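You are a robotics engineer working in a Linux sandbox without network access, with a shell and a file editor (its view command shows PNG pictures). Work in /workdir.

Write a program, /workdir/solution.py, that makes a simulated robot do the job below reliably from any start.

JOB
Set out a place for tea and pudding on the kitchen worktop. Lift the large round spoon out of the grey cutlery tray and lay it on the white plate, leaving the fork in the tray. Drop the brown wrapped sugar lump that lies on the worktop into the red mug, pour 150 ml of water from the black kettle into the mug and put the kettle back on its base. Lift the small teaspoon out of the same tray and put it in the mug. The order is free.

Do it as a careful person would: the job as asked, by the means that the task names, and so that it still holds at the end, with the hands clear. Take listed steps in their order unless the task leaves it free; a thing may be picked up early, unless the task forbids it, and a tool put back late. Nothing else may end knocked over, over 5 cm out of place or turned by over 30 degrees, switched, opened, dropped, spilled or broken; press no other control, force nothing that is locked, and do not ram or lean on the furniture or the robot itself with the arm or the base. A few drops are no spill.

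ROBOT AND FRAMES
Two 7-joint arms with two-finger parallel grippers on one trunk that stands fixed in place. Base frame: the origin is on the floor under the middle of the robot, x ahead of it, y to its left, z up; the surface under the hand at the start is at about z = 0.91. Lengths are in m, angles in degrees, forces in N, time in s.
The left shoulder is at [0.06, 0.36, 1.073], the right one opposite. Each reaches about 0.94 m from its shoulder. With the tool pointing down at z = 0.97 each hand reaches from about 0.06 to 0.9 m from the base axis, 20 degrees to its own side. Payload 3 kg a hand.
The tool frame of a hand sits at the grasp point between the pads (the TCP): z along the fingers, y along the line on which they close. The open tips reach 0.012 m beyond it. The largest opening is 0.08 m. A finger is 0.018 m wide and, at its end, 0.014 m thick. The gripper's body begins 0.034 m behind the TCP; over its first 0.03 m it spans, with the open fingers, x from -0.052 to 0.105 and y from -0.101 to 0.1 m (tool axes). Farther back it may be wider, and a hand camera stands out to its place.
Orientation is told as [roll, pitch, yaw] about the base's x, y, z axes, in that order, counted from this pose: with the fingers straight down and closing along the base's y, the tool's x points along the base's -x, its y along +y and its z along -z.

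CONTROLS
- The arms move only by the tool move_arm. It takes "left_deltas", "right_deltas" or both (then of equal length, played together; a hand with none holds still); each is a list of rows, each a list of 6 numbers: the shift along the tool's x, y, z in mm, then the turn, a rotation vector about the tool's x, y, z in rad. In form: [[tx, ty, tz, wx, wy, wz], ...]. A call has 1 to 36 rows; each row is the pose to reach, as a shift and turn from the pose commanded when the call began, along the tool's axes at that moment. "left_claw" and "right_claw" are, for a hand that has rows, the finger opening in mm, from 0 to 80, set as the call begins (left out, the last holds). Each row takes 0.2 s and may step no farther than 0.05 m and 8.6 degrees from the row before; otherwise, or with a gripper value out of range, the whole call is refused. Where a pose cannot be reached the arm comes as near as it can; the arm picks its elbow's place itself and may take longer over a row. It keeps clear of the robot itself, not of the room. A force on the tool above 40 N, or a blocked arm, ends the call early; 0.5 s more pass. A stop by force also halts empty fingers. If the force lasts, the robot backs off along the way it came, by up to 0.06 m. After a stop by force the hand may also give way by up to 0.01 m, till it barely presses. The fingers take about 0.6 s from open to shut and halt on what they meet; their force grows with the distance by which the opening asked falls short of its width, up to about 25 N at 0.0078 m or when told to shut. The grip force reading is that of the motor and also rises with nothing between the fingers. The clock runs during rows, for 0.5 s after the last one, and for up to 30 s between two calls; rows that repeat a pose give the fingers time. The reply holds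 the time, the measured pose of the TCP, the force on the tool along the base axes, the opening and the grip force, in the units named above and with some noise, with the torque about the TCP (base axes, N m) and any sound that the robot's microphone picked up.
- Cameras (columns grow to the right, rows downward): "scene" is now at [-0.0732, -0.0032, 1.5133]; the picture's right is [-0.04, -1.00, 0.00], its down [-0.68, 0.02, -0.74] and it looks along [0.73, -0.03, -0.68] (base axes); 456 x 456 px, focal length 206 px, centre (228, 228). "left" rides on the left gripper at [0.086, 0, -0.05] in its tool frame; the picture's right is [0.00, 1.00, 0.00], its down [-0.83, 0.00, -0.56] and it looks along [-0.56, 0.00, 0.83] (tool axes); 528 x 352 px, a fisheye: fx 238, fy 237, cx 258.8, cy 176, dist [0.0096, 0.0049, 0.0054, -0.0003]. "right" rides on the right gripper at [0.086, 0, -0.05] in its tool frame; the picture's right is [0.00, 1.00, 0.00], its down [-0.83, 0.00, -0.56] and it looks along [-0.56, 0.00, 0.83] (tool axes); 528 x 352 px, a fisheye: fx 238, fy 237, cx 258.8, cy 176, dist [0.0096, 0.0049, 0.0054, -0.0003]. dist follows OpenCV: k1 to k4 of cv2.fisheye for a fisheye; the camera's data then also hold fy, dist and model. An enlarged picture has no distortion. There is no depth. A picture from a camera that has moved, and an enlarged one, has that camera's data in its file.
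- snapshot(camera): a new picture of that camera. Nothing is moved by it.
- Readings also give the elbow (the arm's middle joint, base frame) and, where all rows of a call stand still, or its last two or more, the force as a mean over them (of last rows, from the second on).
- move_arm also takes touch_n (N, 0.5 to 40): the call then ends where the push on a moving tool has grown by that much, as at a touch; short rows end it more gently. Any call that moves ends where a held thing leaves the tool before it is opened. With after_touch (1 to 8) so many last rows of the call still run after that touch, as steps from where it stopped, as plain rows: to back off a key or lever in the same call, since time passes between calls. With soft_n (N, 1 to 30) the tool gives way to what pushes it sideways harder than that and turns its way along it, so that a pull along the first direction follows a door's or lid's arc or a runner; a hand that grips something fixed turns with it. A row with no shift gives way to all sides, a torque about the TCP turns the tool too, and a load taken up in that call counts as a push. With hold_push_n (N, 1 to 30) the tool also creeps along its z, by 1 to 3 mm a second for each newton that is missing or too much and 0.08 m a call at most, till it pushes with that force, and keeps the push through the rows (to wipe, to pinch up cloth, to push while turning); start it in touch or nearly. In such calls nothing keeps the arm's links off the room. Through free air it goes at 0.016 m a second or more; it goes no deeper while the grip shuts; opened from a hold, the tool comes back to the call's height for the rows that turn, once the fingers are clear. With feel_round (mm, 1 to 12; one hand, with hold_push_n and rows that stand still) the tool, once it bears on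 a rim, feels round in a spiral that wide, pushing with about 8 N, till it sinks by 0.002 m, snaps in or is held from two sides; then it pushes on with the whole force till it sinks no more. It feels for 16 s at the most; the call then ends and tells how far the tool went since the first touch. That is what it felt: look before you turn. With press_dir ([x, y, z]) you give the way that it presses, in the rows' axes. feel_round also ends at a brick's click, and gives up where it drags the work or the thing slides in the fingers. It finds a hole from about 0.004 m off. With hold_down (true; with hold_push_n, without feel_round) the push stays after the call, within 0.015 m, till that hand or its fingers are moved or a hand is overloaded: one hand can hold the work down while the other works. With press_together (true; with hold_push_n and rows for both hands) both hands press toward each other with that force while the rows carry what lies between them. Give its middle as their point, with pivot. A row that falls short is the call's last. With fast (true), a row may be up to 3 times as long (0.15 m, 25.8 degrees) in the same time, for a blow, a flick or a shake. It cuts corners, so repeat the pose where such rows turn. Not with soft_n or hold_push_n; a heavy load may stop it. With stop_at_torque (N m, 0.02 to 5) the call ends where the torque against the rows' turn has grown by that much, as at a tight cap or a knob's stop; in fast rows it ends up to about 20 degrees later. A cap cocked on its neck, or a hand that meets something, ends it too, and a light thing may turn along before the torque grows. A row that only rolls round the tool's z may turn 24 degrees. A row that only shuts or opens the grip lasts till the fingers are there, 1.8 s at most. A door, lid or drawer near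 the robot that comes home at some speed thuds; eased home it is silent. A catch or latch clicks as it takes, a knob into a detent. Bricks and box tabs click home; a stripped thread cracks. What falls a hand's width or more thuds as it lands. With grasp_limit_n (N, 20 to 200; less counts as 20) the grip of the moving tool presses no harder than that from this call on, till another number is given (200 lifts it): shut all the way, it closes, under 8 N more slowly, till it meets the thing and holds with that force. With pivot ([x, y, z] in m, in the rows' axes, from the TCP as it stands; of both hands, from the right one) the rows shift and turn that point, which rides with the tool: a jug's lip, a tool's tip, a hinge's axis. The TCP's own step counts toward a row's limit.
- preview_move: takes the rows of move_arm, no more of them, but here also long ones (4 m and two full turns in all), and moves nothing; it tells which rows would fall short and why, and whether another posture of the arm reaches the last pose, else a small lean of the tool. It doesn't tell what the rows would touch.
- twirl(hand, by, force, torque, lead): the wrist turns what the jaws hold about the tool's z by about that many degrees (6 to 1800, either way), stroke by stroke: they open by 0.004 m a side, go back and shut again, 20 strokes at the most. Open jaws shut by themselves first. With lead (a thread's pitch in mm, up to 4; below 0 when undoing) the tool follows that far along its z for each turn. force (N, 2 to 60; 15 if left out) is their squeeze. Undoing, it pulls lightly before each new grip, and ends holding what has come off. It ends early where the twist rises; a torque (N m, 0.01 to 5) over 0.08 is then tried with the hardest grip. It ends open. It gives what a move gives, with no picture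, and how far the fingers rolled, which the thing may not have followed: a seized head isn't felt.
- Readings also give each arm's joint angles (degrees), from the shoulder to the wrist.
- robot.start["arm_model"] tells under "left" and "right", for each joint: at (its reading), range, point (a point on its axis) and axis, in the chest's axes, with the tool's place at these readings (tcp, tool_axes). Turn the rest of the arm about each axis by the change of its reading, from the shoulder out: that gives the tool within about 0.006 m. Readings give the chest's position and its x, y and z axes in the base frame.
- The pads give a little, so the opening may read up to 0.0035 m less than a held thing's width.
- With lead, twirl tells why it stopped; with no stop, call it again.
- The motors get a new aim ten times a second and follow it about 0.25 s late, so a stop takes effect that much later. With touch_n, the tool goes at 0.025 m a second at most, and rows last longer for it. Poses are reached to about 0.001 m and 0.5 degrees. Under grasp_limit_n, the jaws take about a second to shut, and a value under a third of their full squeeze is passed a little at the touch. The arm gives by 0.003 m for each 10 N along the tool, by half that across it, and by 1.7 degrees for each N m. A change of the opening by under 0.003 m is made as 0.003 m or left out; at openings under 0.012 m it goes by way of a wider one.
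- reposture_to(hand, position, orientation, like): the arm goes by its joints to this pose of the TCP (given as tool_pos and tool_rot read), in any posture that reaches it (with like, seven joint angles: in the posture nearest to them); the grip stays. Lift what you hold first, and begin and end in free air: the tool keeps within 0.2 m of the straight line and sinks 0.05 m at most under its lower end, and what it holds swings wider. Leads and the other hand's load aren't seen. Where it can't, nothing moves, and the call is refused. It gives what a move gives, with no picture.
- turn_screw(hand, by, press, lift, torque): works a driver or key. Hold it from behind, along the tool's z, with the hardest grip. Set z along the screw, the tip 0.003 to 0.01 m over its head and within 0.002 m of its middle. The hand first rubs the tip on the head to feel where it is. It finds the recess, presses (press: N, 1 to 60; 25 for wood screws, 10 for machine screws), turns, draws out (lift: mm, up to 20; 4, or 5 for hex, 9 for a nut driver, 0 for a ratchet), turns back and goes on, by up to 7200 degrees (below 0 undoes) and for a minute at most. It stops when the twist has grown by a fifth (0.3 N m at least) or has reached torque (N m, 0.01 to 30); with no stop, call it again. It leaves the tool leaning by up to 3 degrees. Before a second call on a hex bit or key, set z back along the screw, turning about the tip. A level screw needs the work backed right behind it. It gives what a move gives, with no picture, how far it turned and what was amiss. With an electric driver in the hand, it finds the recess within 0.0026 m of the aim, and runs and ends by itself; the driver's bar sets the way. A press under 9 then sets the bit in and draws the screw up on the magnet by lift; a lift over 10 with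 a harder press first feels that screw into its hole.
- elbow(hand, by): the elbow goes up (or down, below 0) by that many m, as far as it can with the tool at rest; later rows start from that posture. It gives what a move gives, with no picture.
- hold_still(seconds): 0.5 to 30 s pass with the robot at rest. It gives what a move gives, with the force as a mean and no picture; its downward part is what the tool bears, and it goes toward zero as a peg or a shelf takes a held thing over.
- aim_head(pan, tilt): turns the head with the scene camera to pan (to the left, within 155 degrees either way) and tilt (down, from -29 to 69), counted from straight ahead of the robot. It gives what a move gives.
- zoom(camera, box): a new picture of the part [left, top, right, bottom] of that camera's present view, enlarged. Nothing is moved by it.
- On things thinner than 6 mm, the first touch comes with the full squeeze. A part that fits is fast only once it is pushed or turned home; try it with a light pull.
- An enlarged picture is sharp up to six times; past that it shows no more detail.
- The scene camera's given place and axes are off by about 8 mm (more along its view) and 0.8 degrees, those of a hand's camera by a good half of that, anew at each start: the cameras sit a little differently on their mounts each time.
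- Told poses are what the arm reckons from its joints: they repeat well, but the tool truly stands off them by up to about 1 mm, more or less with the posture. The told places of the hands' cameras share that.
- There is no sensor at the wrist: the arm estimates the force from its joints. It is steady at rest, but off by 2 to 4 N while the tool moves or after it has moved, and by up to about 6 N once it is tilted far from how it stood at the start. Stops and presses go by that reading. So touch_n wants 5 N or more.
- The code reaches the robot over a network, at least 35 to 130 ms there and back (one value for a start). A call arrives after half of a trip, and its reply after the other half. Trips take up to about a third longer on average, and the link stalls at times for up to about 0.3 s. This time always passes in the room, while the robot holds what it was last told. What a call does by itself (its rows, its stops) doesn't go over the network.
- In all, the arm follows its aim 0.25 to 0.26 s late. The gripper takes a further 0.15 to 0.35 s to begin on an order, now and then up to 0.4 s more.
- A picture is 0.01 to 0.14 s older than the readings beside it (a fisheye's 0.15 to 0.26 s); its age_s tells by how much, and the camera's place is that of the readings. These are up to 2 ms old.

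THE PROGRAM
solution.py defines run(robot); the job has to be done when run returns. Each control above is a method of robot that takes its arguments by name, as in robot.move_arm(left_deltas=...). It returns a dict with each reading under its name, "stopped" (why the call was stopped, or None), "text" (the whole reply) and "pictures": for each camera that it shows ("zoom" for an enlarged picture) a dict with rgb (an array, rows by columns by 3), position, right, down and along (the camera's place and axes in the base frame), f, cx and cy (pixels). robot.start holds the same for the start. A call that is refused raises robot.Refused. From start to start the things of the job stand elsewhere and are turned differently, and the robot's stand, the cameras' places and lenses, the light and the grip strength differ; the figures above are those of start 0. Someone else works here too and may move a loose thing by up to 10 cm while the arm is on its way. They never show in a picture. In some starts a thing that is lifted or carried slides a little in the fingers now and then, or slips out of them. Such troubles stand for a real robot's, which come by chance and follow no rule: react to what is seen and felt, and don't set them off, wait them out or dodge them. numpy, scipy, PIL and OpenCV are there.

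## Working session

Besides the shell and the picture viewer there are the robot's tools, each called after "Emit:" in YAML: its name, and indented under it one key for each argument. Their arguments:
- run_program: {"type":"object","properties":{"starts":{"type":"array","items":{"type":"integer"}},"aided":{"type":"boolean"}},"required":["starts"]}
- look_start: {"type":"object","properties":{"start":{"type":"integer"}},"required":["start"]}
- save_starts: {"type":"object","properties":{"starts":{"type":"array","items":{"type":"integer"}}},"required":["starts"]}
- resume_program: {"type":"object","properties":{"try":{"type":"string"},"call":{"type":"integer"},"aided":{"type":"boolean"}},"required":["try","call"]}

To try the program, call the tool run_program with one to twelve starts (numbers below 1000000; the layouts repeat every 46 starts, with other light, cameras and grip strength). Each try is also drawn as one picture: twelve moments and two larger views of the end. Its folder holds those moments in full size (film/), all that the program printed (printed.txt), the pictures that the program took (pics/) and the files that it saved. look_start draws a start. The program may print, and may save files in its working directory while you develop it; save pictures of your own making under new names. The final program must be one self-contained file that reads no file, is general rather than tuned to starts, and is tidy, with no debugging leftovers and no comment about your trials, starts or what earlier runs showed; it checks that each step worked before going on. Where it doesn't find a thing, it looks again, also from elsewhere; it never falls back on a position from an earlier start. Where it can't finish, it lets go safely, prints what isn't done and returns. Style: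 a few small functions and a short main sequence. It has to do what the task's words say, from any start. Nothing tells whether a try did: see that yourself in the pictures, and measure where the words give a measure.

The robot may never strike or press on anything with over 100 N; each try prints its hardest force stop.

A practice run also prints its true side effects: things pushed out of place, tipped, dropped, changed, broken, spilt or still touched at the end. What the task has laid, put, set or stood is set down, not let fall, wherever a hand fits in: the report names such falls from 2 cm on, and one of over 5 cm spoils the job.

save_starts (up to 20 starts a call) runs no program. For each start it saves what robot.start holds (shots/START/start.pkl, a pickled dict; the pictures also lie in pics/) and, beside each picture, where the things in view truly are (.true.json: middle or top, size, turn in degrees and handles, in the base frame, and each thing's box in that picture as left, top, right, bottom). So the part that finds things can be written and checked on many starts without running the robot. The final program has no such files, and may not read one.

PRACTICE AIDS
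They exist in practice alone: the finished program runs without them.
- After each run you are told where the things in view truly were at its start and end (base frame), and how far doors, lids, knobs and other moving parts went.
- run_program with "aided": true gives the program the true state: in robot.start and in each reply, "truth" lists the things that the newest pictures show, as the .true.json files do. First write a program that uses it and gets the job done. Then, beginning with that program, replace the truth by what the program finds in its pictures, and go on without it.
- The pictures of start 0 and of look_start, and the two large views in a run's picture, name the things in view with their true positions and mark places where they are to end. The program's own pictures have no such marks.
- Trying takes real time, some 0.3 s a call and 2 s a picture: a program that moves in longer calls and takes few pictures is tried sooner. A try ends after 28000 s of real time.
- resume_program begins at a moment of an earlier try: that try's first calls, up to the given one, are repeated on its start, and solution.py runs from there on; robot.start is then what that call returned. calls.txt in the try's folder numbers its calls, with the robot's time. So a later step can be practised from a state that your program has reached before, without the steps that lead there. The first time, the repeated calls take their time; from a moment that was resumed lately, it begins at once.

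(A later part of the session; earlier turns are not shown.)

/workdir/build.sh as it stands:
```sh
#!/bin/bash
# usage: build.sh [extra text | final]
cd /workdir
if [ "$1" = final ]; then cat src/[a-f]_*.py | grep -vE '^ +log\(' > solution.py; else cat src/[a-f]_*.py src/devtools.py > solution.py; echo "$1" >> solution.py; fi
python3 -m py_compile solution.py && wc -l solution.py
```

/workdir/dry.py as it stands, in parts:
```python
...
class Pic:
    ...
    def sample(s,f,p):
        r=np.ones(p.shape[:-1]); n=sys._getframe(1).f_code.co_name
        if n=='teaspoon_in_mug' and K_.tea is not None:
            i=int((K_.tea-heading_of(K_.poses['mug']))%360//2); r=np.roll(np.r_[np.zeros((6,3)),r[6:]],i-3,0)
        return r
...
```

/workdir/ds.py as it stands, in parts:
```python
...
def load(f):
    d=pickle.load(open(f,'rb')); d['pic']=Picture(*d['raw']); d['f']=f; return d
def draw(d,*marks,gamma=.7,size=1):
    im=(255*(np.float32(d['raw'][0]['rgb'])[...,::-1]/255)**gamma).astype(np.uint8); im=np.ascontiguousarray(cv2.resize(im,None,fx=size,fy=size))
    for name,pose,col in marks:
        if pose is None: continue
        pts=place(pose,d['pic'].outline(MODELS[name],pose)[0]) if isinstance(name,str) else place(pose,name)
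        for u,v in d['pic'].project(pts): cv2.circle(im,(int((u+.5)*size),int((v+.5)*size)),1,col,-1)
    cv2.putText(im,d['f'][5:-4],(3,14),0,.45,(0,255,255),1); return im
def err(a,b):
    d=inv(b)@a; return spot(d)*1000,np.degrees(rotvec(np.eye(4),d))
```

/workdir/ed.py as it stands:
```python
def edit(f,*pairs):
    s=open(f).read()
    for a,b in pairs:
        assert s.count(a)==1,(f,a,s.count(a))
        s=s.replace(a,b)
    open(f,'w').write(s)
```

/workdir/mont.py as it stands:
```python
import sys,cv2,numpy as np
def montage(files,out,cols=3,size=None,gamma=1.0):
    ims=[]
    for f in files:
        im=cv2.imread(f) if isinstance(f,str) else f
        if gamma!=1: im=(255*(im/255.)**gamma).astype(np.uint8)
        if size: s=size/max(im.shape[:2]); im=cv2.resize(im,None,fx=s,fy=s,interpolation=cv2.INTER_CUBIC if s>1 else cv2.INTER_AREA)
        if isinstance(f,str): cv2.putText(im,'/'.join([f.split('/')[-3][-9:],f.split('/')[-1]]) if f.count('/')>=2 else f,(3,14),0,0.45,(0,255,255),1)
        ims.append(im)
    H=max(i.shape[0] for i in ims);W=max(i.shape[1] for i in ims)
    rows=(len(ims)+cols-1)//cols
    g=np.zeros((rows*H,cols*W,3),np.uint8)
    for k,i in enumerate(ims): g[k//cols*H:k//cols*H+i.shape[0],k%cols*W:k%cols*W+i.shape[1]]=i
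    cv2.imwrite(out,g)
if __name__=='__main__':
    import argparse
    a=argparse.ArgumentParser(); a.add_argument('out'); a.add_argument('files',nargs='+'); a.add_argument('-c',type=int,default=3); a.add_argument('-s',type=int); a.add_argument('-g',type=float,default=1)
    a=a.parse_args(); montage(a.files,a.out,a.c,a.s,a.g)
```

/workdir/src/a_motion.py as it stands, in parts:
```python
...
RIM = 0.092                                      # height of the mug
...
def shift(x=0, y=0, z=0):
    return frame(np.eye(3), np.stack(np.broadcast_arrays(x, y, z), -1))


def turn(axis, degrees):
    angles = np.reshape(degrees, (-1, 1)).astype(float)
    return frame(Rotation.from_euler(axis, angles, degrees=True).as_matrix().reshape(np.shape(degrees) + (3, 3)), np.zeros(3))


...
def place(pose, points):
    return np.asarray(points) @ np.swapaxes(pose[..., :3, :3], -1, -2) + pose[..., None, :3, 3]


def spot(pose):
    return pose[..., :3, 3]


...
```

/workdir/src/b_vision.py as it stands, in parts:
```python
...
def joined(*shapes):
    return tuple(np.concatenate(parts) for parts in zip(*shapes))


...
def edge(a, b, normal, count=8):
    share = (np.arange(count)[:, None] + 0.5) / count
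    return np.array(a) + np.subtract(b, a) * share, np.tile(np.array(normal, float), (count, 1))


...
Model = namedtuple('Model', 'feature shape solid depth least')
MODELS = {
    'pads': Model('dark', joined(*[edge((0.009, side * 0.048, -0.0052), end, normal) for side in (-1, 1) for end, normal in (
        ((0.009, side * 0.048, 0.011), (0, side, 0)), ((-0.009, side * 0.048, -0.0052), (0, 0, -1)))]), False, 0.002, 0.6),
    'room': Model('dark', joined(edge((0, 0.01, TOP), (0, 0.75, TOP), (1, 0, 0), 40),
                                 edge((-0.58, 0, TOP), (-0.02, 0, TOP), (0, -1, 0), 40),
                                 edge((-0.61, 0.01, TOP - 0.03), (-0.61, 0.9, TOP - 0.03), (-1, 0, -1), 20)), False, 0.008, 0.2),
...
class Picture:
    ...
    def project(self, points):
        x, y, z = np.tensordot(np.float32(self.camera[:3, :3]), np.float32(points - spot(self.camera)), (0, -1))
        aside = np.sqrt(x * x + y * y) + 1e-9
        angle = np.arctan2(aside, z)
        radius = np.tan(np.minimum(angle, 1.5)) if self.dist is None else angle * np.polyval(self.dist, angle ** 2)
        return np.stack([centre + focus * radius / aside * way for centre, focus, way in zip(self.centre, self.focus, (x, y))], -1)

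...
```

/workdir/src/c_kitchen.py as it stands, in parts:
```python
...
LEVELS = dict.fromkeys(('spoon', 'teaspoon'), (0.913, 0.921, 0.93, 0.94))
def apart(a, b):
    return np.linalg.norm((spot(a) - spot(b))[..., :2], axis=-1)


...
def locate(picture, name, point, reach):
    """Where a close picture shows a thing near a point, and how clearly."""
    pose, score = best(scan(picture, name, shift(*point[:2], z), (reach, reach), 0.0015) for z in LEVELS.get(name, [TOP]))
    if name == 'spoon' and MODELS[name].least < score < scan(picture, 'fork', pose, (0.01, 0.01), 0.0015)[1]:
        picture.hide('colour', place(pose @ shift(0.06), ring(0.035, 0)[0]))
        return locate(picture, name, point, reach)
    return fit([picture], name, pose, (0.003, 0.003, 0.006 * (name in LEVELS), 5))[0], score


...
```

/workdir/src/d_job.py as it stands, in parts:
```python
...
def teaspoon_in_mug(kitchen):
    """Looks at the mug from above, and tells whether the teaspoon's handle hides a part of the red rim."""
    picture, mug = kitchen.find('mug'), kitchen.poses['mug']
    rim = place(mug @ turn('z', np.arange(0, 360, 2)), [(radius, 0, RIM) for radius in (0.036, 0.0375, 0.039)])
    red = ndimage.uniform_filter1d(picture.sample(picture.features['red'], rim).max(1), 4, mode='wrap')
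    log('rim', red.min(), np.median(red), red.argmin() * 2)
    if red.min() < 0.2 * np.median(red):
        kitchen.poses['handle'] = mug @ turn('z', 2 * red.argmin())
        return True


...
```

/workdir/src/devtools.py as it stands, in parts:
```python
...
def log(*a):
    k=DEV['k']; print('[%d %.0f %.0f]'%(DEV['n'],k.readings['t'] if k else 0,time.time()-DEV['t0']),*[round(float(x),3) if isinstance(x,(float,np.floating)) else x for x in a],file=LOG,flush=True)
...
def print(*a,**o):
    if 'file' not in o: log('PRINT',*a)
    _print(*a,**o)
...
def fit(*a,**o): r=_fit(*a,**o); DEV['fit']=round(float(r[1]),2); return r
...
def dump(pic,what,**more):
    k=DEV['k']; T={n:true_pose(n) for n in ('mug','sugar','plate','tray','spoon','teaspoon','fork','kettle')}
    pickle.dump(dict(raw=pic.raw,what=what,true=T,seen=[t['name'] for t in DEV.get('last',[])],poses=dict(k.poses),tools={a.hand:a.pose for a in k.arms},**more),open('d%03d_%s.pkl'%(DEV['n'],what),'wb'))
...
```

```bash
cd /workdir && for s in 16 18 19 20; do echo "## $s"; cut -c1-220 runs/048_start$s/log.txt | grep -v "survey" | head -n 48; done
```

```text
## 16
[14 17 15] ready
[24 33 33] sees mug True [0.74] err [-0.1 -2.5  0. ] rot [ 0.   0.  -0.3]
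[24 33 36] choose handle the mug right [1.53, 1.54] [145.64, -10.98, -0.67, -0.0, 0.0, -0.0, 0.03] 3s
[29 44 45] stays mug True 0.67 0.67
[32 47 49] stays mug True 0.44 0.44
[33 53 53] touch False short by [ 0.  -0.  -0.4] z 0.994
[34 54 55] grip right 0.0055
[34 54 55] choose carry the mug on right [1.58] [0.0, 0.0, -0.02, 0.02] 0s
[38 61 64] touch False short by [-0.  -0.2  2.1] z 0.994
[43 68 70] sees mug True [0.71] err [ 0.5 -3.3  0. ] rot [0.  0.  0.2]
[43 68 70] rim 0.278 1.644 172
[46 70 73] sees mug True [0.72] err [ 0.5 -3.2  0. ] rot [ 0.  0. -0.]
[46 70 73] rim 0.239 1.675 172
[46 70 73] === DONE fetch_mug real 58s
[55 86 89] sees teaspoon True [0.93, 0.88, 0.79, 0.73] err [-1.5 -1.8 -0.4] rot [0.  0.  0.5]
[55 86 89] sees tray True [0.63] err [-1.  -2.3  0. ] rot [0. 0. 0.]
[55 86 89] after free [ 0. 35.  4.] 0.0 tray [600. 380. 910.] 0.0
[55 86 89] after free [ 0. 35.  4.] 0.0 tray [600. 380. 910.] 0.0
[55 86 102] choose handle the teaspoon left [1.15, -0.11, 1.2, -0.11] [-0.03, 0.0, 22.99, 106.36, 71.85, -0.09, -0.01, 0.05] 12s
[62 108 118] stays teaspoon True 0.94 0.94
[65 111 122] stays teaspoon True 0.93 0.93
[67 118 128] touch True short by [-2.7  0.5  7.7] z 0.929
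[68 119 130] grip left 0.0086
[70 122 132] drop 0.01
[71 123 134] PRINT dropped
[76 131 141] sees mug True [0.69] err [-1.4 -1.6  0. ] rot [0.  0.  1.2]
[76 131 141] rim 0.338 1.963 172
[76 131 141] === DONE stand_teaspoon real 68s
## 18
[13 15 13] ready
[21 28 28] sees mug True [0.76] err [ 0.7 -0.3  0. ] rot [0. 0. 0.]
[21 28 31] choose handle the mug right [1.56, 1.56] [138.76, -1.37, -0.11, -0.0, 0.0, -0.0, 0.0] 3s
[26 37 37] stays mug True 0.57 0.57
[29 41 41] stays mug True 0.49 0.49
[30 47 45] touch False short by [ 0.2 -0.1 -0.3] z 0.994
[31 48 46] grip right 0.0046
[31 48 47] choose carry the mug on right [1.58] [-0.0, 0.0, 0.0, 0.0] 0s
[36 55 54] touch True short by [0.3 0.1 2.6] z 0.995
[41 62 61] sees mug True [0.74] err [ 0.6 -0.   0. ] rot [ 0.   0.  -0.6]
[41 62 61] rim 0.464 1.96 248
[44 66 64] sees mug True [0.76] err [0.6 0.1 0. ] rot [ 0.  0. -1.]
[44 66 64] rim 0.605 1.978 248
[44 66 64] === DONE fetch_mug real 51s
[55 83 80] sees teaspoon True [0.92, 0.85, 0.77, 0.72] err [-2.2 -1.2 -2.3] rot [0.  0.  1.1]
[55 83 80] sees tray True [0.6] err [-0.7 -1.6  0. ] rot [0.  0.  0.3]
[55 83 80] after free [ 0. 35.  4.] 0.0 tray [600. 280. 910.] 0.0
[55 83 80] after free [ 0. 35.  4.] 0.0 tray [600. 280. 910.] 0.0
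[55 83 84] choose handle the teaspoon left [1.34, 1.15] [-0.04, -0.0, 10.34, 61.4, 74.61, 0.0, 0.01, 0.02] 3s
[61 96 95] stays teaspoon True 0.85 0.85
[62 96 96] MOVED teaspoon [0.6, 0.315, 0.917] [0.573, 0.33, 0.917] 0.0 0.0 tool at 0.046
[64 100 100] stays teaspoon False 0.43 0.9
[64 100 100] PRINT the teaspoon has been moved
[69 108 107] sees mug True [0.78] err [-0.   1.8  0. ] rot [ 0.   0.  -0.5]
[69 108 107] rim 1.043 1.995 62
[79 124 125] sees teaspoon True [0.95, 0.86, 0.86, 0.75] err [-0.8 -1.  -1.6] rot [0.  0.  0.5]
[79 124 125] sees tray True [0.6] err [ 1.1 -0.   0. ] rot [0.  0.  0.4]
[79 124 125] after free [-27.  50.   4.] 0.0 tray [600. 280. 910.] 0.0
[79 124 125] after free [-27.  50.   4.] 0.0 tray [600. 280. 910.] 0.0
[79 124 128] choose handle the teaspoon left [1.28, 1.2] [-0.04, -0.0, 5.57, 54.44, 79.49, 0.04, -0.07, 0.04] 3s
[86 139 142] stays teaspoon True 0.82 0.82
[89 143 146] stays teaspoon True 0.69 0.69
[91 150 152] touch True short by [-0.8 -0.5  9.1] z 0.928
[92 151 154] grip left 0.0088
[94 153 156] drop 0.016
[95 155 157] PRINT dropped
[100 162 164] sees mug True [0.78] err [0.5 1.9 0. ] rot [ 0.   0.  -0.6]
[100 162 164] rim 1.359 1.994 246
[110 178 178] sees teaspoon True [0.94, 0.88, 0.83, 0.74] err [-0.6 -0.  -0.9] rot [0.  0.  0.3]
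[110 178 178] sees tray True [0.68] err [1.2 0.4 0. ] rot [0.  0.  0.2]
[110 178 178] after free [-27.  33.   4.] 1.0 tray [600. 280. 910.] 0.0
[110 178 178] after free [-27.  33.   4.] 1.0 tray [600. 280. 910.] 0.0
[110 178 182] choose handle the teaspoon left [1.28, 1.24] [-0.04, 0.0, 8.05, 44.36, 70.0, 0.0, -0.05, 0.03] 3s
[117 192 193] stays teaspoon True 0.84 0.84
[120 196 198] stays teaspoon True 0.7 0.7
[122 203 203] touch True short by [-1.   0.3  9.8] z 0.929
[123 204 204] grip left 0.0088
[123 204 204] choose carry the teaspoon on left [1.52] [62.95, 71.59, -0.0, 0.0, 0.01] 1s
## 19
[15 18 16] ready
[24 33 34] sees mug True [0.74] err [ 0.2 -2.1  0. ] rot [0.  0.  0.3]
[24 33 37] choose handle the mug right [1.48, 1.51] [277.84, 16.33, -0.84, -0.0, 0.0, -0.03, 0.03] 3s
[30 44 47] stays mug True 0.46 0.46
[33 48 51] stays mug True 0.59 -1
[34 53 55] touch False short by [0.5 0.5 0.6] z 0.995
[35 55 56] grip right 0.0054
[35 55 57] choose carry the mug on right [1.58] [0.0, 0.0, -0.02, 0.02] 0s
[40 62 66] touch True short by [-0.4  0.9  2.8] z 0.996
[45 69 74] sees mug True [0.75] err [ 0.3 -0.4  0. ] rot [0.  0.  0.6]
[45 69 74] rim 1.972 2.0 166
[48 72 77] sees mug True [0.76] err [ 0.3 -0.3  0. ] rot [0.  0.  0.6]
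[48 72 77] rim 1.982 2.0 160
[48 72 77] === DONE fetch_mug real 61s
[59 88 92] sees teaspoon True [0.87, 0.82, 0.75, 0.73] err [-0.7 -0.3 -0.5] rot [0.  0.  0.2]
[59 88 92] sees tray True [0.73] err [-0.1 -0.6  0. ] rot [  0.    0.  179.8]
[59 88 92] after free [ 0. 35.  4.] 0.0 tray [600. 280. 910.] 0.0
[59 88 92] after free [ 0. 35.  4.] 0.0 tray [600. 280. 910.] 0.0
[59 88 98] choose handle the teaspoon left [1.34, 1.2] [-0.04, -0.0, 15.46, 45.41, 74.45, -0.01, -0.03, 0.02] 5s
[67 104 112] stays teaspoon True 0.95 0.95
[68 104 114] MOVED teaspoon [0.6, 0.315, 0.917] [0.625, 0.298, 0.917] 0.0 0.0 tool at 0.088
[70 108 117] stays teaspoon False 0.46 0.69
[70 108 117] PRINT the teaspoon has been moved
[75 116 125] sees mug True [0.77] err [-1.4 -1.4  0. ] rot [0.  0.  0.6]
[75 116 125] rim 1.091 2.0 220
[85 131 141] sees teaspoon True [0.89, 0.89, 0.75, 0.73] err [-0.9 -0.3  1. ] rot [ 0.   0.  -0.5]
[85 131 141] sees tray True [0.64] err [ 0.1 -0.1  0. ] rot [ 0.   0.  -0.4]
[85 131 141] after free [25. 18.  4.] 0.0 tray [600. 280. 910.] 0.0
[85 131 142] choose free the teaspoon left [1.42, -0.08] [1.0, 0.0] 1s
[87 137 147] grip left 0.0
[89 145 154] touch True short by [-0.  -0.1  9.4] z 0.932
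[95 152 163] sees teaspoon True [0.88, 0.86, 0.78, 0.75] err [-0.1 -0.3 -1. ] rot [0.  0.  0.1]
[95 152 163] sees tray True [0.68] err [ 0.8 -0.1  0. ] rot [  0.    0.  179.9]
[95 152 163] after free [26. 38.  4.] 0.0 tray [600. 280. 910.] 0.0
[95 152 166] choose handle the teaspoon left [1.36, 1.09] [-0.04, -0.0, 17.4, 65.38, 78.8, 0.01, 0.05, 0.03] 3s
[103 168 180] stays teaspoon True 0.95 0.95
[106 172 184] stays teaspoon True 0.83 0.83
[108 179 189] touch True short by [-1.9 -0.5  8.5] z 0.929
[109 180 190] grip left 0.0086
[111 182 193] drop 0.022
[112 184 194] PRINT dropped
[117 191 202] sees mug True [0.77] err [-1.9 -1.6  0. ] rot [0.  0.  0.7]
[117 191 202] rim 1.292 2.0 156
[127 206 216] sees teaspoon True [0.91, 0.86, 0.72, 0.67] err [-0.7 -0.4  0.8] rot [0.  0.  0.2]
[127 206 216] sees tray True [0.63] err [ 0.  -0.3  0. ] rot [  0.    0.  179.8]
[127 206 216] after free [25. 15.  4.] 0.0 tray [601. 280. 910.] 0.0
[127 206 217] choose free the teaspoon left [1.39, -0.09] [0.94, 0.0] 1s
[129 212 222] grip left 0.0
## 20
[14 18 16] ready
[23 32 34] sees mug True [0.71] err [ 2.5 -1.1  0. ] rot [ 0.   0.  -0.8]
[23 32 37] choose handle the mug right [1.49, 1.52] [237.68, -10.47, 0.46, -0.0, 0.01, 0.04, 0.02] 3s
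[28 41 44] stays mug True 0.62 0.62
[31 44 48] stays mug True 0.44 0.44
[32 50 52] touch False short by [ 0.2 -0.1  0.9] z 0.995
[33 52 54] grip right 0.0056
[33 52 54] choose carry the mug on right [1.58] [-0.0, -0.0, -0.01, 0.03] 0s
[38 60 64] touch True short by [ 0.  -0.1  3.5] z 0.997
[43 66 70] sees mug True [0.69] err [ 3.4 -1.2  0. ] rot [0.  0.  0.8]
[43 66 70] rim 0.642 1.571 48
[46 69 74] sees mug True [0.72] err [ 3.4 -1.3  0. ] rot [0.  0.  0.6]
[46 69 74] rim 0.344 1.629 62
[46 69 74] === DONE fetch_mug real 58s
[59 91 95] sees teaspoon True [0.9, 0.8, 0.76, 0.74] err [-0.9  0.8 -1.6] rot [0.  0.  0.8]
[59 91 95] sees tray True [0.7] err [0.1 0.6 0. ] rot [  -0.    -0.  -179.7]
[59 91 95] after free [ 0. 35.  4.] 0.0 tray [600. 330. 910.] 0.0
[59 91 95] after free [ 0. 35.  4.] 0.0 tray [600. 330. 910.] 0.0
[59 91 100] choose handle the teaspoon left [1.33, -0.07] [-0.04, 0.0, 11.11, 53.27, 76.9, 0.01, -0.03, 0.02] 5s
[66 107 113] stays teaspoon True 0.9 0.9
[69 111 118] stays teaspoon True 0.75 0.75
[71 118 124] touch True short by [-1.2 -0.2  8.3] z 0.928
[72 119 125] grip left 0.009
[74 121 128] drop 0.028
[75 123 129] PRINT dropped
[80 130 136] sees mug True [0.75] err [ 2.7 -2.4  0. ] rot [0.  0.  1.2]
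[80 130 136] rim 0.563 1.969 58
[90 145 151] sees teaspoon True [0.9, 0.76, 0.75, 0.71] err [-1.8  0.6 -6.5] rot [0.  0.  0.7]
[90 145 151] sees tray True [0.6] err [-0.2  1.7  0. ] rot [  -0.    -0.  -179.6]
[90 145 151] after free [-1. 26.  4.] 7.0 tray [600. 330. 910.] 0.0
[90 145 152] choose free the teaspoon left [1.33, -0.11] [0.72, 0.0] 1s
[92 151 157] grip left 0.0
[95 159 164] touch True short by [-0.  -0.3 16.2] z 0.932
[101 167 173] sees teaspoon True [0.9, 0.78, 0.75, 0.73] err [-3.2  1.8 -6.1] rot [0.  0.  0.6]
[101 167 173] sees tray True [0.61] err [-1.8  2.3  0. ] rot [  -0.    -0.  -179.9]
[101 167 173] after free [-4. 43.  4.] 7.0 tray [600. 330. 910.] 0.0
[101 167 196] PRINT no arm can handle the teaspoon
[106 198 216] sees mug True [0.76] err [ 0.5 -2.3  0. ] rot [0.  0.  1.9]
[106 198 216] rim 0.866 2.0 52
[115 210 229] sees teaspoon True [0.91, 0.8, 0.74, 0.74] err [-1.2  0.4 -6.4] rot [0.  0.  0.6]
[115 210 229] sees tray True [0.57] err [0.8 1.8 0. ] rot [  -0.    -0.  -179.4]
[115 210 229] after free [-4. 43.  4.] 7.0 tray [600. 330. 910.] 0.0
[115 210 229] after free [-4. 43.  4.] 7.0 tray [600. 330. 910.] 0.0
[115 210 250] PRINT no arm can handle the teaspoon
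[125 250 277] sees mug True [0.75] err [ 3.2 -1.9  0. ] rot [0.  0.  0.9]
[125 250 277] rim 0.437 1.929 60
[137 266 293] sees teaspoon True [0.89, 0.8, 0.74, 0.77] err [-1.   0.  -6.8] rot [0.  0.  0.6]
[137 266 293] sees tray True [0.66] err [0.7 1.  0. ] rot [  -0.    -0.  -179.9]
```

View /workdir/runs/048_start16/film.png

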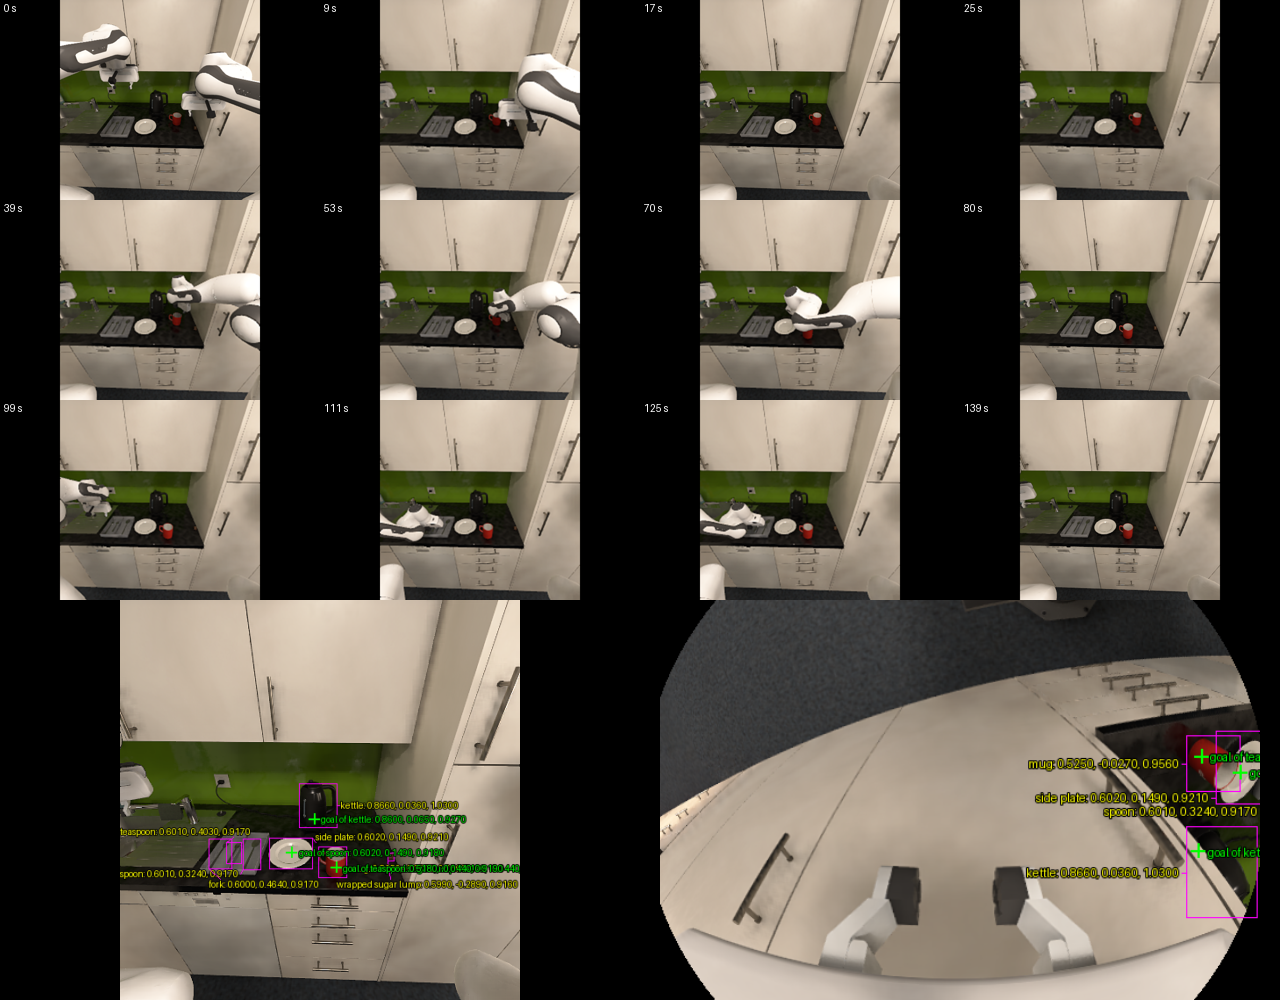

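```bash
cd /workdir && cat ds.py i5.py; ls runs/048_start16/*.pkl runs/048_start20/*.pkl | tr '\n' ' '
```

```text
import glob,pickle,sys,time,numpy as np,cv2
from mont import montage
for f in ('a_motion','b_vision','c_kitchen','d_job','e_kettle'): exec(open(f'src/{f}.py').read())
np.set_printoptions(suppress=True,precision=1,linewidth=220)
def load(f):
    d=pickle.load(open(f,'rb')); d['pic']=Picture(*d['raw']); d['f']=f; return d
def draw(d,*marks,gamma=.7,size=1):
    im=(255*(np.float32(d['raw'][0]['rgb'])[...,::-1]/255)**gamma).astype(np.uint8); im=np.ascontiguousarray(cv2.resize(im,None,fx=size,fy=size))
    for name,pose,col in marks:
        if pose is None: continue
        pts=place(pose,d['pic'].outline(MODELS[name],pose)[0]) if isinstance(name,str) else place(pose,name)
        for u,v in d['pic'].project(pts): cv2.circle(im,(int((u+.5)*size),int((v+.5)*size)),1,col,-1)
    cv2.putText(im,d['f'][5:-4],(3,14),0,.45,(0,255,255),1); return im
def err(a,b):
    d=inv(b)@a; return spot(d)*1000,np.degrees(rotvec(np.eye(4),d))
from ds import *
run=sys.argv[1]; ims=[]
for n in sys.argv[2].split(','):
    d=load(glob.glob(f'runs/{run}/d{int(n):03d}_*.pkl')[0]); im=draw(d,gamma=float(sys.argv[3]) if len(sys.argv)>3 else .6); s=min(528/im.shape[1],352/im.shape[0]); im=cv2.resize(im,None,fx=s,fy=s,interpolation=cv2.INTER_AREA)
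    ims.append(np.pad(im,((0,352-im.shape[0]),(0,528-im.shape[1]),(0,0))))
c=3
while len(ims)%c: ims.append(0*ims[0])
cv2.imwrite('mine/i1.png',np.vstack([np.hstack(ims[i:i+c]) for i in range(0,len(ims),c)]))
runs/048_start16/d002_get_ready.pkl runs/048_start16/d004_get_ready.pkl runs/048_start16/d006_get_ready.pkl runs/048_start16/d017_survey.pkl runs/048_start16/d024_view.pkl runs/048_start16/d029_take.pkl runs/048_start16/d032_take.pkl runs/048_start16/d037_bring.pkl runs/048_start16/d043_view.pkl runs/048_start16/d046_view.pkl runs/048_start16/d052_survey.pkl runs/048_start16/d055_view.pkl runs/048_start16/d062_take.pkl runs/048_start16/d065_take.pkl runs/048_start16/d076_view.pkl runs/048_start20/d002_get_ready.pkl runs/048_start20/d004_get_ready.pkl runs/048_start20/d006_get_ready.pkl runs/048_start20/d017_survey.pkl runs/048_start20/d023_view.pkl runs/048_start20/d028_take.pkl runs/048_start20/d031_take.pkl runs/048_start20/d036_bring.pkl runs/048_start20/d043_view.pkl runs/048_start20/d046_view.pkl runs/048_start20/d055_survey.pkl runs/048_start20/d059_view.pkl runs/048_start20/d066_take.pkl runs/048_start20/d069_take.pkl runs/048_start20/d080_view.pkl runs/048_start20/d086_survey.pkl runs/048_start20/d090_view.pkl runs/048_start20/d101_view.pkl runs/048_start20/d106_view.pkl runs/048_start20/d111_survey.pkl runs/048_start20/d115_view.pkl runs/048_start20/d125_view.pkl runs/048_start20/d132_survey.pkl runs/048_start20/d137_view.pkl runs/048_start20/d146_view.pkl runs/048_start20/d152_survey.pkl runs/048_start20/d155_view.pkl runs/048_start20/d161_view.pkl 
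```

```bash
cd /workdir && export OMP_NUM_THREADS=1 OPENBLAS_NUM_THREADS=1; cat > j1.py <<'EOF'
from ds import *
ims=[]
for f,name in [('048_start16/d076','mug'),('048_start16/d046','mug'),('048_start20/d046','mug'),('048_start20/d059','teaspoon'),('048_start20/d090','teaspoon'),('048_start20/d101','teaspoon')]:
    d=load(glob.glob(f'runs/{f}*.pkl')[0]); T=d['true'][name]
    u,v=d['pic'].project(spot(T)[None]+(0,0,.07*(name=='mug')))[0].astype(int)
    im=draw(d,gamma=.8); im=np.pad(im,((100,100),(100,100),(0,0)))[v+20:v+180,u+20:u+180]; ims.append(cv2.resize(im,None,fx=3,fy=3,interpolation=cv2.INTER_CUBIC))
cv2.imwrite('mine/i1.png',np.vstack([np.hstack(ims[:3]),np.hstack(ims[3:])]))
EOF
python3 j1.py
```

```text
(no output)
```

View /workdir/mine/i1.png

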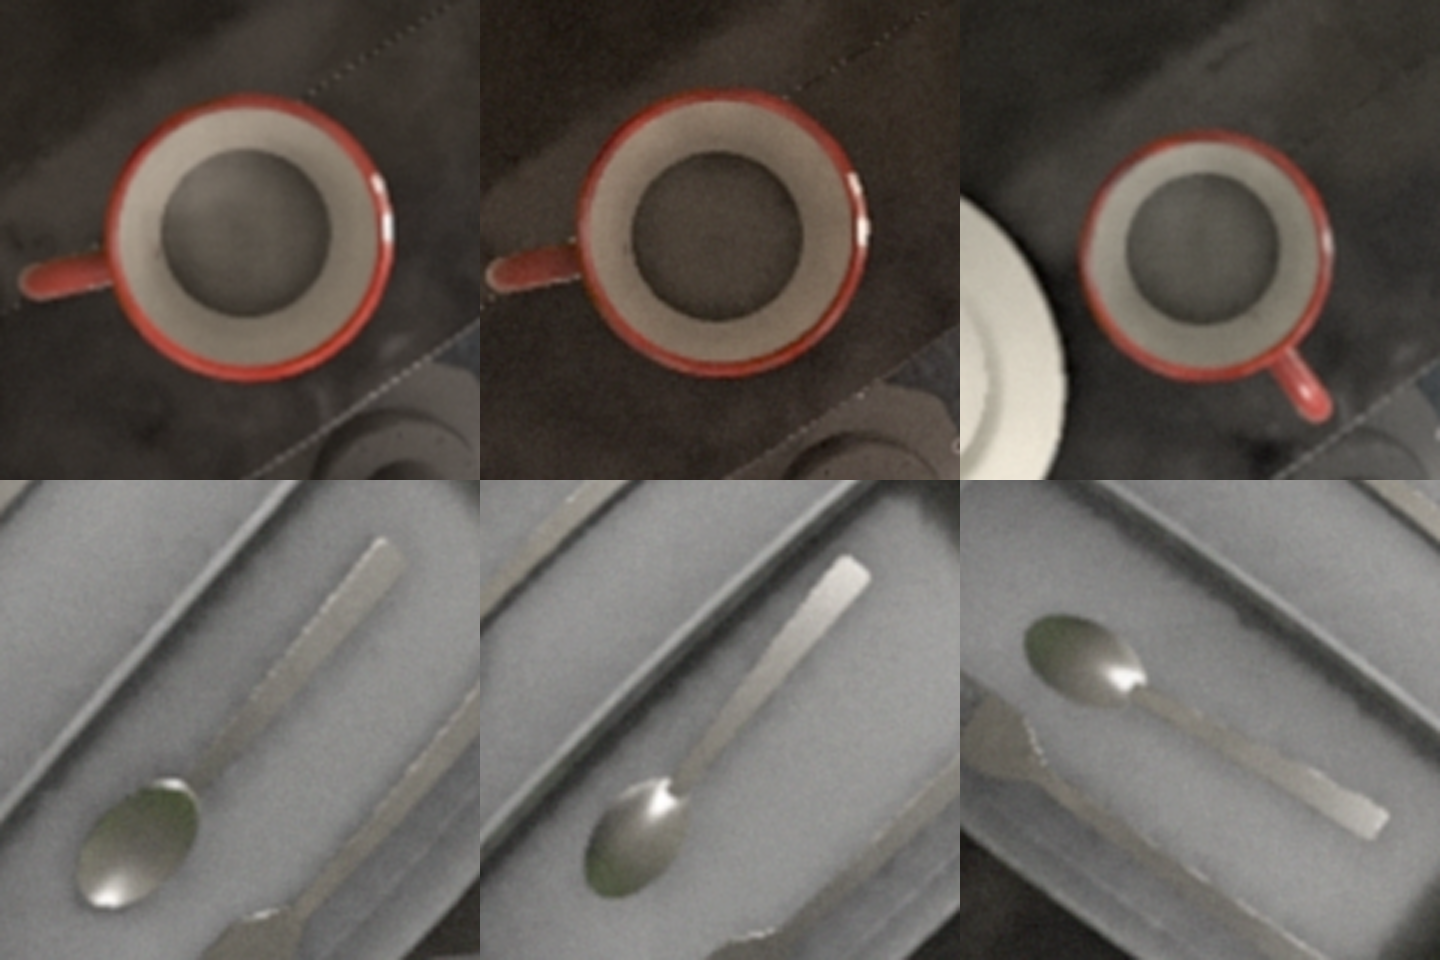

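```bash
cd /workdir && export OMP_NUM_THREADS=1 OPENBLAS_NUM_THREADS=1; cat > j2.py <<'EOF'
from ds import *
import re
out=[]
for lf in sorted(glob.glob('runs/0[34]*/log.txt')):
    for l in open(lf):
        m=re.match(r'\[(\d+) .*\] rim ([\d.]+) ([\d.]+) (\d+)',l)
        if not m: continue
        fs=glob.glob(lf[:-7]+'d%03d_*.pkl'%int(m[1]))
        if not fs: continue
        d=load(fs[0]); T=d['true']
        if T['mug'] is None or T['teaspoon'] is None: continue
        mug,sc=locate(d['pic'],'mug',spot(T['mug']),.02)
        inside=apart(T['mug'],T['teaspoon'])<.04
        out.append((fs[0],mug,bool(inside),float(m[2]),float(m[3]),int(m[4])))
pickle.dump(out,open('mine/tea.pkl','wb'))
print(len(out),sum(o[2] for o in out))
print('in ',sorted(round(o[3]/o[4],2) for o in out if o[2])[-15:])
print('out',sorted(round(o[3]/o[4],2) for o in out if not o[2])[:15])
ims=[]
for f,mug,ins,a,b,az in [o for o in out if o[2]][::2][:48]:
    d=load(f); x,y=np.mgrid[-.07:.07:.0007,-.07:.07:.0007]
    im=d['pic'].sample(d['pic'].rgb,place(mug@turn('z',az),np.stack([x,y,0*x+RIM],-1)))
    ims.append(np.uint8(255*(np.nan_to_num(im)[:200,:200,::-1]/255)**.7))
while len(ims)%8: ims.append(0*ims[0])
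cv2.imwrite('mine/i1.png',np.vstack([np.hstack(ims[i:i+8]) for i in range(0,len(ims),8)]))
EOF
python3 j2.py
```

```text
178 92
in  [0.0, 0.0, 0.0, 0.0, 0.0, 0.0, 0.0, 0.0, 0.0, 0.0, 0.0, 0.0, 0.0, 0.0, 0.0]
out [0.0, 0.01, 0.06, 0.1, 0.14, 0.17, 0.17, 0.2, 0.21, 0.21, 0.23, 0.23, 0.24, 0.24, 0.24]
```

View /workdir/mine/i1.png

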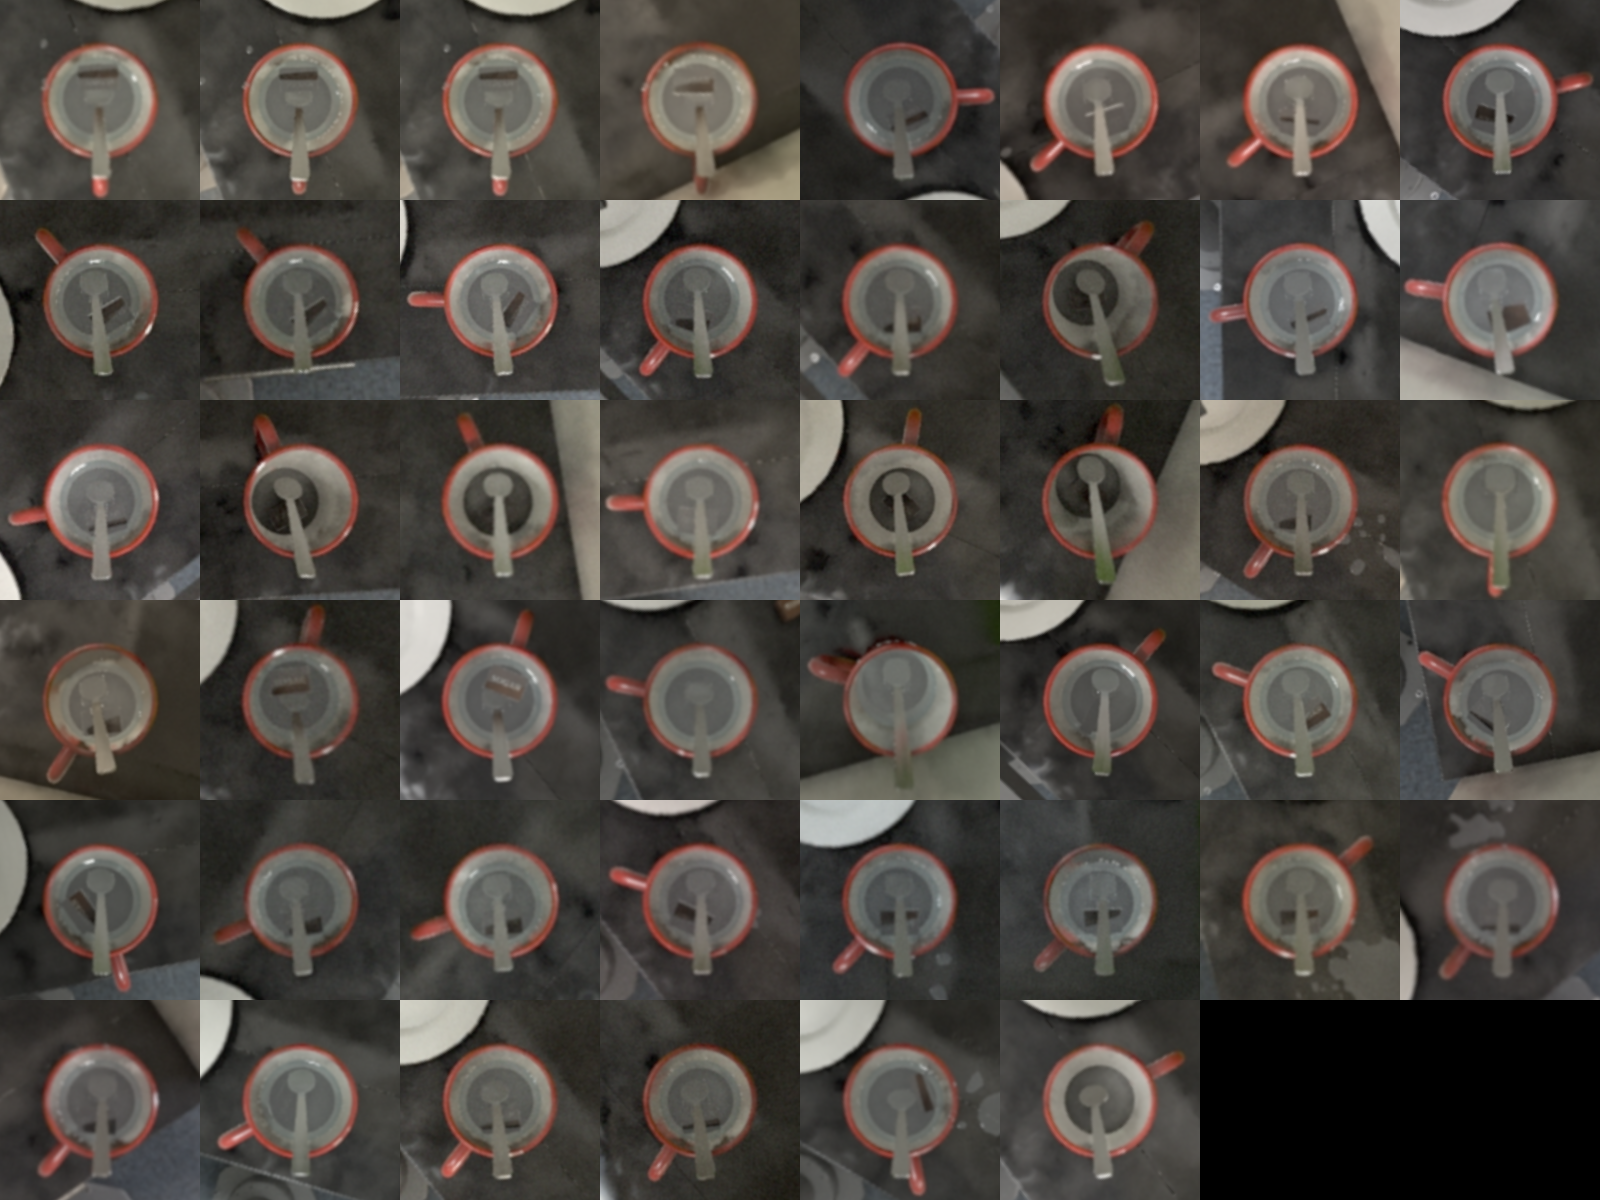

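```bash
cd /workdir && export OMP_NUM_THREADS=1 OPENBLAS_NUM_THREADS=1; cat > j3.py <<'EOF'
from ds import *
out=pickle.load(open('mine/tea.pkl','rb'))
MODELS['handle']=Model('colour',joined(*[edge((0.022,s*0.004,0.073),(0.054,s*0.0055,0.114),(0,s,0),12) for s in (-1,1)]),False,0.003,.5)
R=[]
for f,mug,ins,a,b,az in out:
    d=load(f); pic=d['pic']
    rim = place(mug @ turn('z', np.arange(0, 360, 2)), [(radius, 0, RIM) for radius in (0.036, 0.0375, 0.039)])
    red=pic.sample(pic.features['red'], rim).max(1); br=pic.sample(pic.rgb[...,0].copy(),rim).max(1)
    u=lambda x,n:ndimage.uniform_filter1d(x,n,mode='wrap')
    r4=u(red,4); r7=u(red,7); i=r7.argmin()
    sc=fit([pic],'handle',mug@turn('z',2*i),(0.003,0.003,0,15),about=shift(.0375,0,RIM),first=200,rounds=6)[1]
    R.append((ins,r4.min()/np.median(r4),r7.min()/np.median(r7),u(br,4)[i]/np.median(br),sc))
R=np.array(R); np.set_printoptions(precision=2)
for c,n in enumerate(['r4','r7','bright','edges'],1):
    print(n,'in',np.sort(R[R[:,0]==1,c])[[0,1,2,5,45,-5,-2,-1]],'out',np.sort(R[R[:,0]==0,c])[[0,1,2,5,45,-5,-2,-1]])
print(R[(R[:,0]==0)&(R[:,1]<.25)])
print([out[i][0] for i in np.flatnonzero((R[:,0]==0)&(R[:,1]<.12))])
EOF
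python3 j3.py
```

```text
r4 in [0. 0. 0. 0. 0. 0. 0. 0.] out [0.   0.01 0.06 0.17 0.52 0.87 0.99 0.99]
r7 in [0.   0.   0.   0.   0.   0.   0.01 0.02] out [0.01 0.09 0.17 0.24 0.58 0.92 0.99 0.99]
bright in [0.45 0.6  0.61 0.63 0.74 0.93 1.11 1.3 ] out [0.75 0.82 0.85 0.88 1.21 1.86 2.05 2.24]
edges in [0.5  0.52 0.53 0.53 0.59 0.65 0.67 0.68] out [0.27 0.29 0.3  0.32 0.39 0.51 0.54 0.61]
[[0.   0.01 0.09 1.45 0.41]
 [0.   0.2  0.32 1.66 0.45]
 [0.   0.11 0.21 2.24 0.54]
 [0.   0.24 0.26 1.71 0.29]
 [0.   0.   0.01 2.05 0.32]
 [0.   0.24 0.35 1.15 0.37]
 [0.   0.23 0.34 1.75 0.44]
 [0.   0.06 0.17 1.71 0.42]
 [0.   0.24 0.32 1.32 0.36]
 [0.   0.25 0.31 1.55 0.4 ]
 [0.   0.25 0.38 1.28 0.43]
 [0.   0.21 0.24 1.34 0.4 ]
 [0.   0.17 0.25 1.92 0.4 ]
 [0.   0.14 0.23 1.86 0.4 ]
 [0.   0.17 0.26 1.45 0.34]
 [0.   0.24 0.3  1.77 0.38]
 [0.   0.21 0.29 1.26 0.34]
 [0.   0.22 0.34 1.51 0.37]]
['runs/034_start2/d036_view.pkl', 'runs/038_start31/d045_view.pkl', 'runs/038_start45/d225_view.pkl', 'runs/040_start31/d043_view.pkl']
```

```bash
cd /workdir && export OMP_NUM_THREADS=1 OPENBLAS_NUM_THREADS=1; cat > j3.py <<'EOF'
from ds import *
out=pickle.load(open('mine/tea.pkl','rb'))
R=[]
for f,mug,ins,a,b,az in out:
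    d=load(f); picture=d['pic']
    rim = place(mug @ turn('z', np.arange(0, 360, 2)), [(radius, 0, RIM) for radius in (0.036, 0.0375, 0.039)])
    red, light = picture.sample(picture.features['red'], rim).max(1), picture.sample(picture.rgb, rim)[..., 0].max(1)
    row=[ins]
    for w in (5,6,7):
      for g in (1.2,1.35):
        shows=ndimage.uniform_filter1d(red/np.median(red)+np.maximum(light/np.median(light)-g,0),w,mode='wrap'); row.append(shows.min())
    R.append(row)
R=np.array(R); np.set_printoptions(precision=2)
for c in range(1,7):
    print(c,'in',np.sort(R[R[:,0]==1,c])[[-5,-3,-2,-1]],'out',np.sort(R[R[:,0]==0,c])[[0,1,2,5]])
EOF
python3 j3.py
```

```text
1 in [0.   0.   0.   0.02] out [0.24 0.27 0.29 0.35]
2 in [0. 0. 0. 0.] out [0.1  0.22 0.23 0.29]
3 in [0.   0.   0.   0.02] out [0.24 0.3  0.31 0.38]
4 in [0. 0. 0. 0.] out [0.13 0.23 0.27 0.3 ]
5 in [0.   0.01 0.02 0.04] out [0.25 0.32 0.34 0.39]
6 in [0.   0.   0.01 0.02] out [0.15 0.24 0.3  0.33]
```

```bash
cd /workdir && export OMP_NUM_THREADS=1 OPENBLAS_NUM_THREADS=1; PYTHONPATH=. python3 - <<'EOF'
from ed import edit
edit('src/d_job.py',
('''    """Looks at the mug from above, and tells whether the teaspoon's handle hides a part of the red rim."""''',
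 '''    """Looks at the mug from above, and tells whether the teaspoon's handle hides a part of the rim, which is red or glares."""'''),
('''    red = ndimage.uniform_filter1d(picture.sample(picture.features['red'], rim).max(1), 4, mode='wrap')
    log('rim', red.min(), np.median(red), red.argmin() * 2)
    if red.min() < 0.2 * np.median(red):
        kitchen.poses['handle'] = mug @ turn('z', 2 * red.argmin())
''','''    red, light = picture.sample(picture.features['red'], rim).max(1), picture.sample(picture.rgb, rim)[..., 0].max(1)
    shown = ndimage.uniform_filter1d(red / np.median(red) + np.maximum(light / np.median(light) - 1.2, 0), 6, mode='wrap')
    log('rim', shown.min(), np.median(red), shown.argmin() * 2)
    if shown.min() < 0.1:
        kitchen.poses['handle'] = mug @ turn('z', 2 * shown.argmin())
'''))
edit('src/c_kitchen.py',
('''    return fit([picture], name, pose, (0.003, 0.003, 0.006 * (name in LEVELS), 5))[0], score''',
 '''    rise = 0.004 * (name in LEVELS)
    return fit([picture], name, shift(z=rise) @ pose, (0.003, 0.003, 1.25 * rise, 5))[0], score'''))
EOF
cat > j4.py <<'EOF'
from ds import *
import re
E=[]
for lf in sorted(glob.glob('runs/04[3-8]*/log.txt')):
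    for l in open(lf):
        m=re.match(r'\[(\d+) .*\] sees (teaspoon|spoon) True .* err \[(.*?)\]',l)
        if not m: continue
        fs=glob.glob(lf[:-7]+'d%03d_*.pkl'%int(m[1]))
        if not fs or 'start19/' in lf and '047' in lf or '047' in lf: continue
        d=load(fs[0]); T=d['true'][m[2]]
        p,sc=locate(d['pic'],m[2],spot(T),.02); E.append([*err(p,T)[0],*map(float,m[3].split())])
E=np.array(E); print(len(E),np.abs(E).mean(0),np.abs(E).max(0),E.mean(0))
EOF
python3 j4.py; ./build.sh ''
```

```text
37 [1.4 0.7 1.1 1.4 0.7 1.7] [3.3 1.8 2.3 3.4 1.8 6.8] [-1.4 -0.2 -0.6 -1.4 -0.2 -1.2]
1440 solution.py
```

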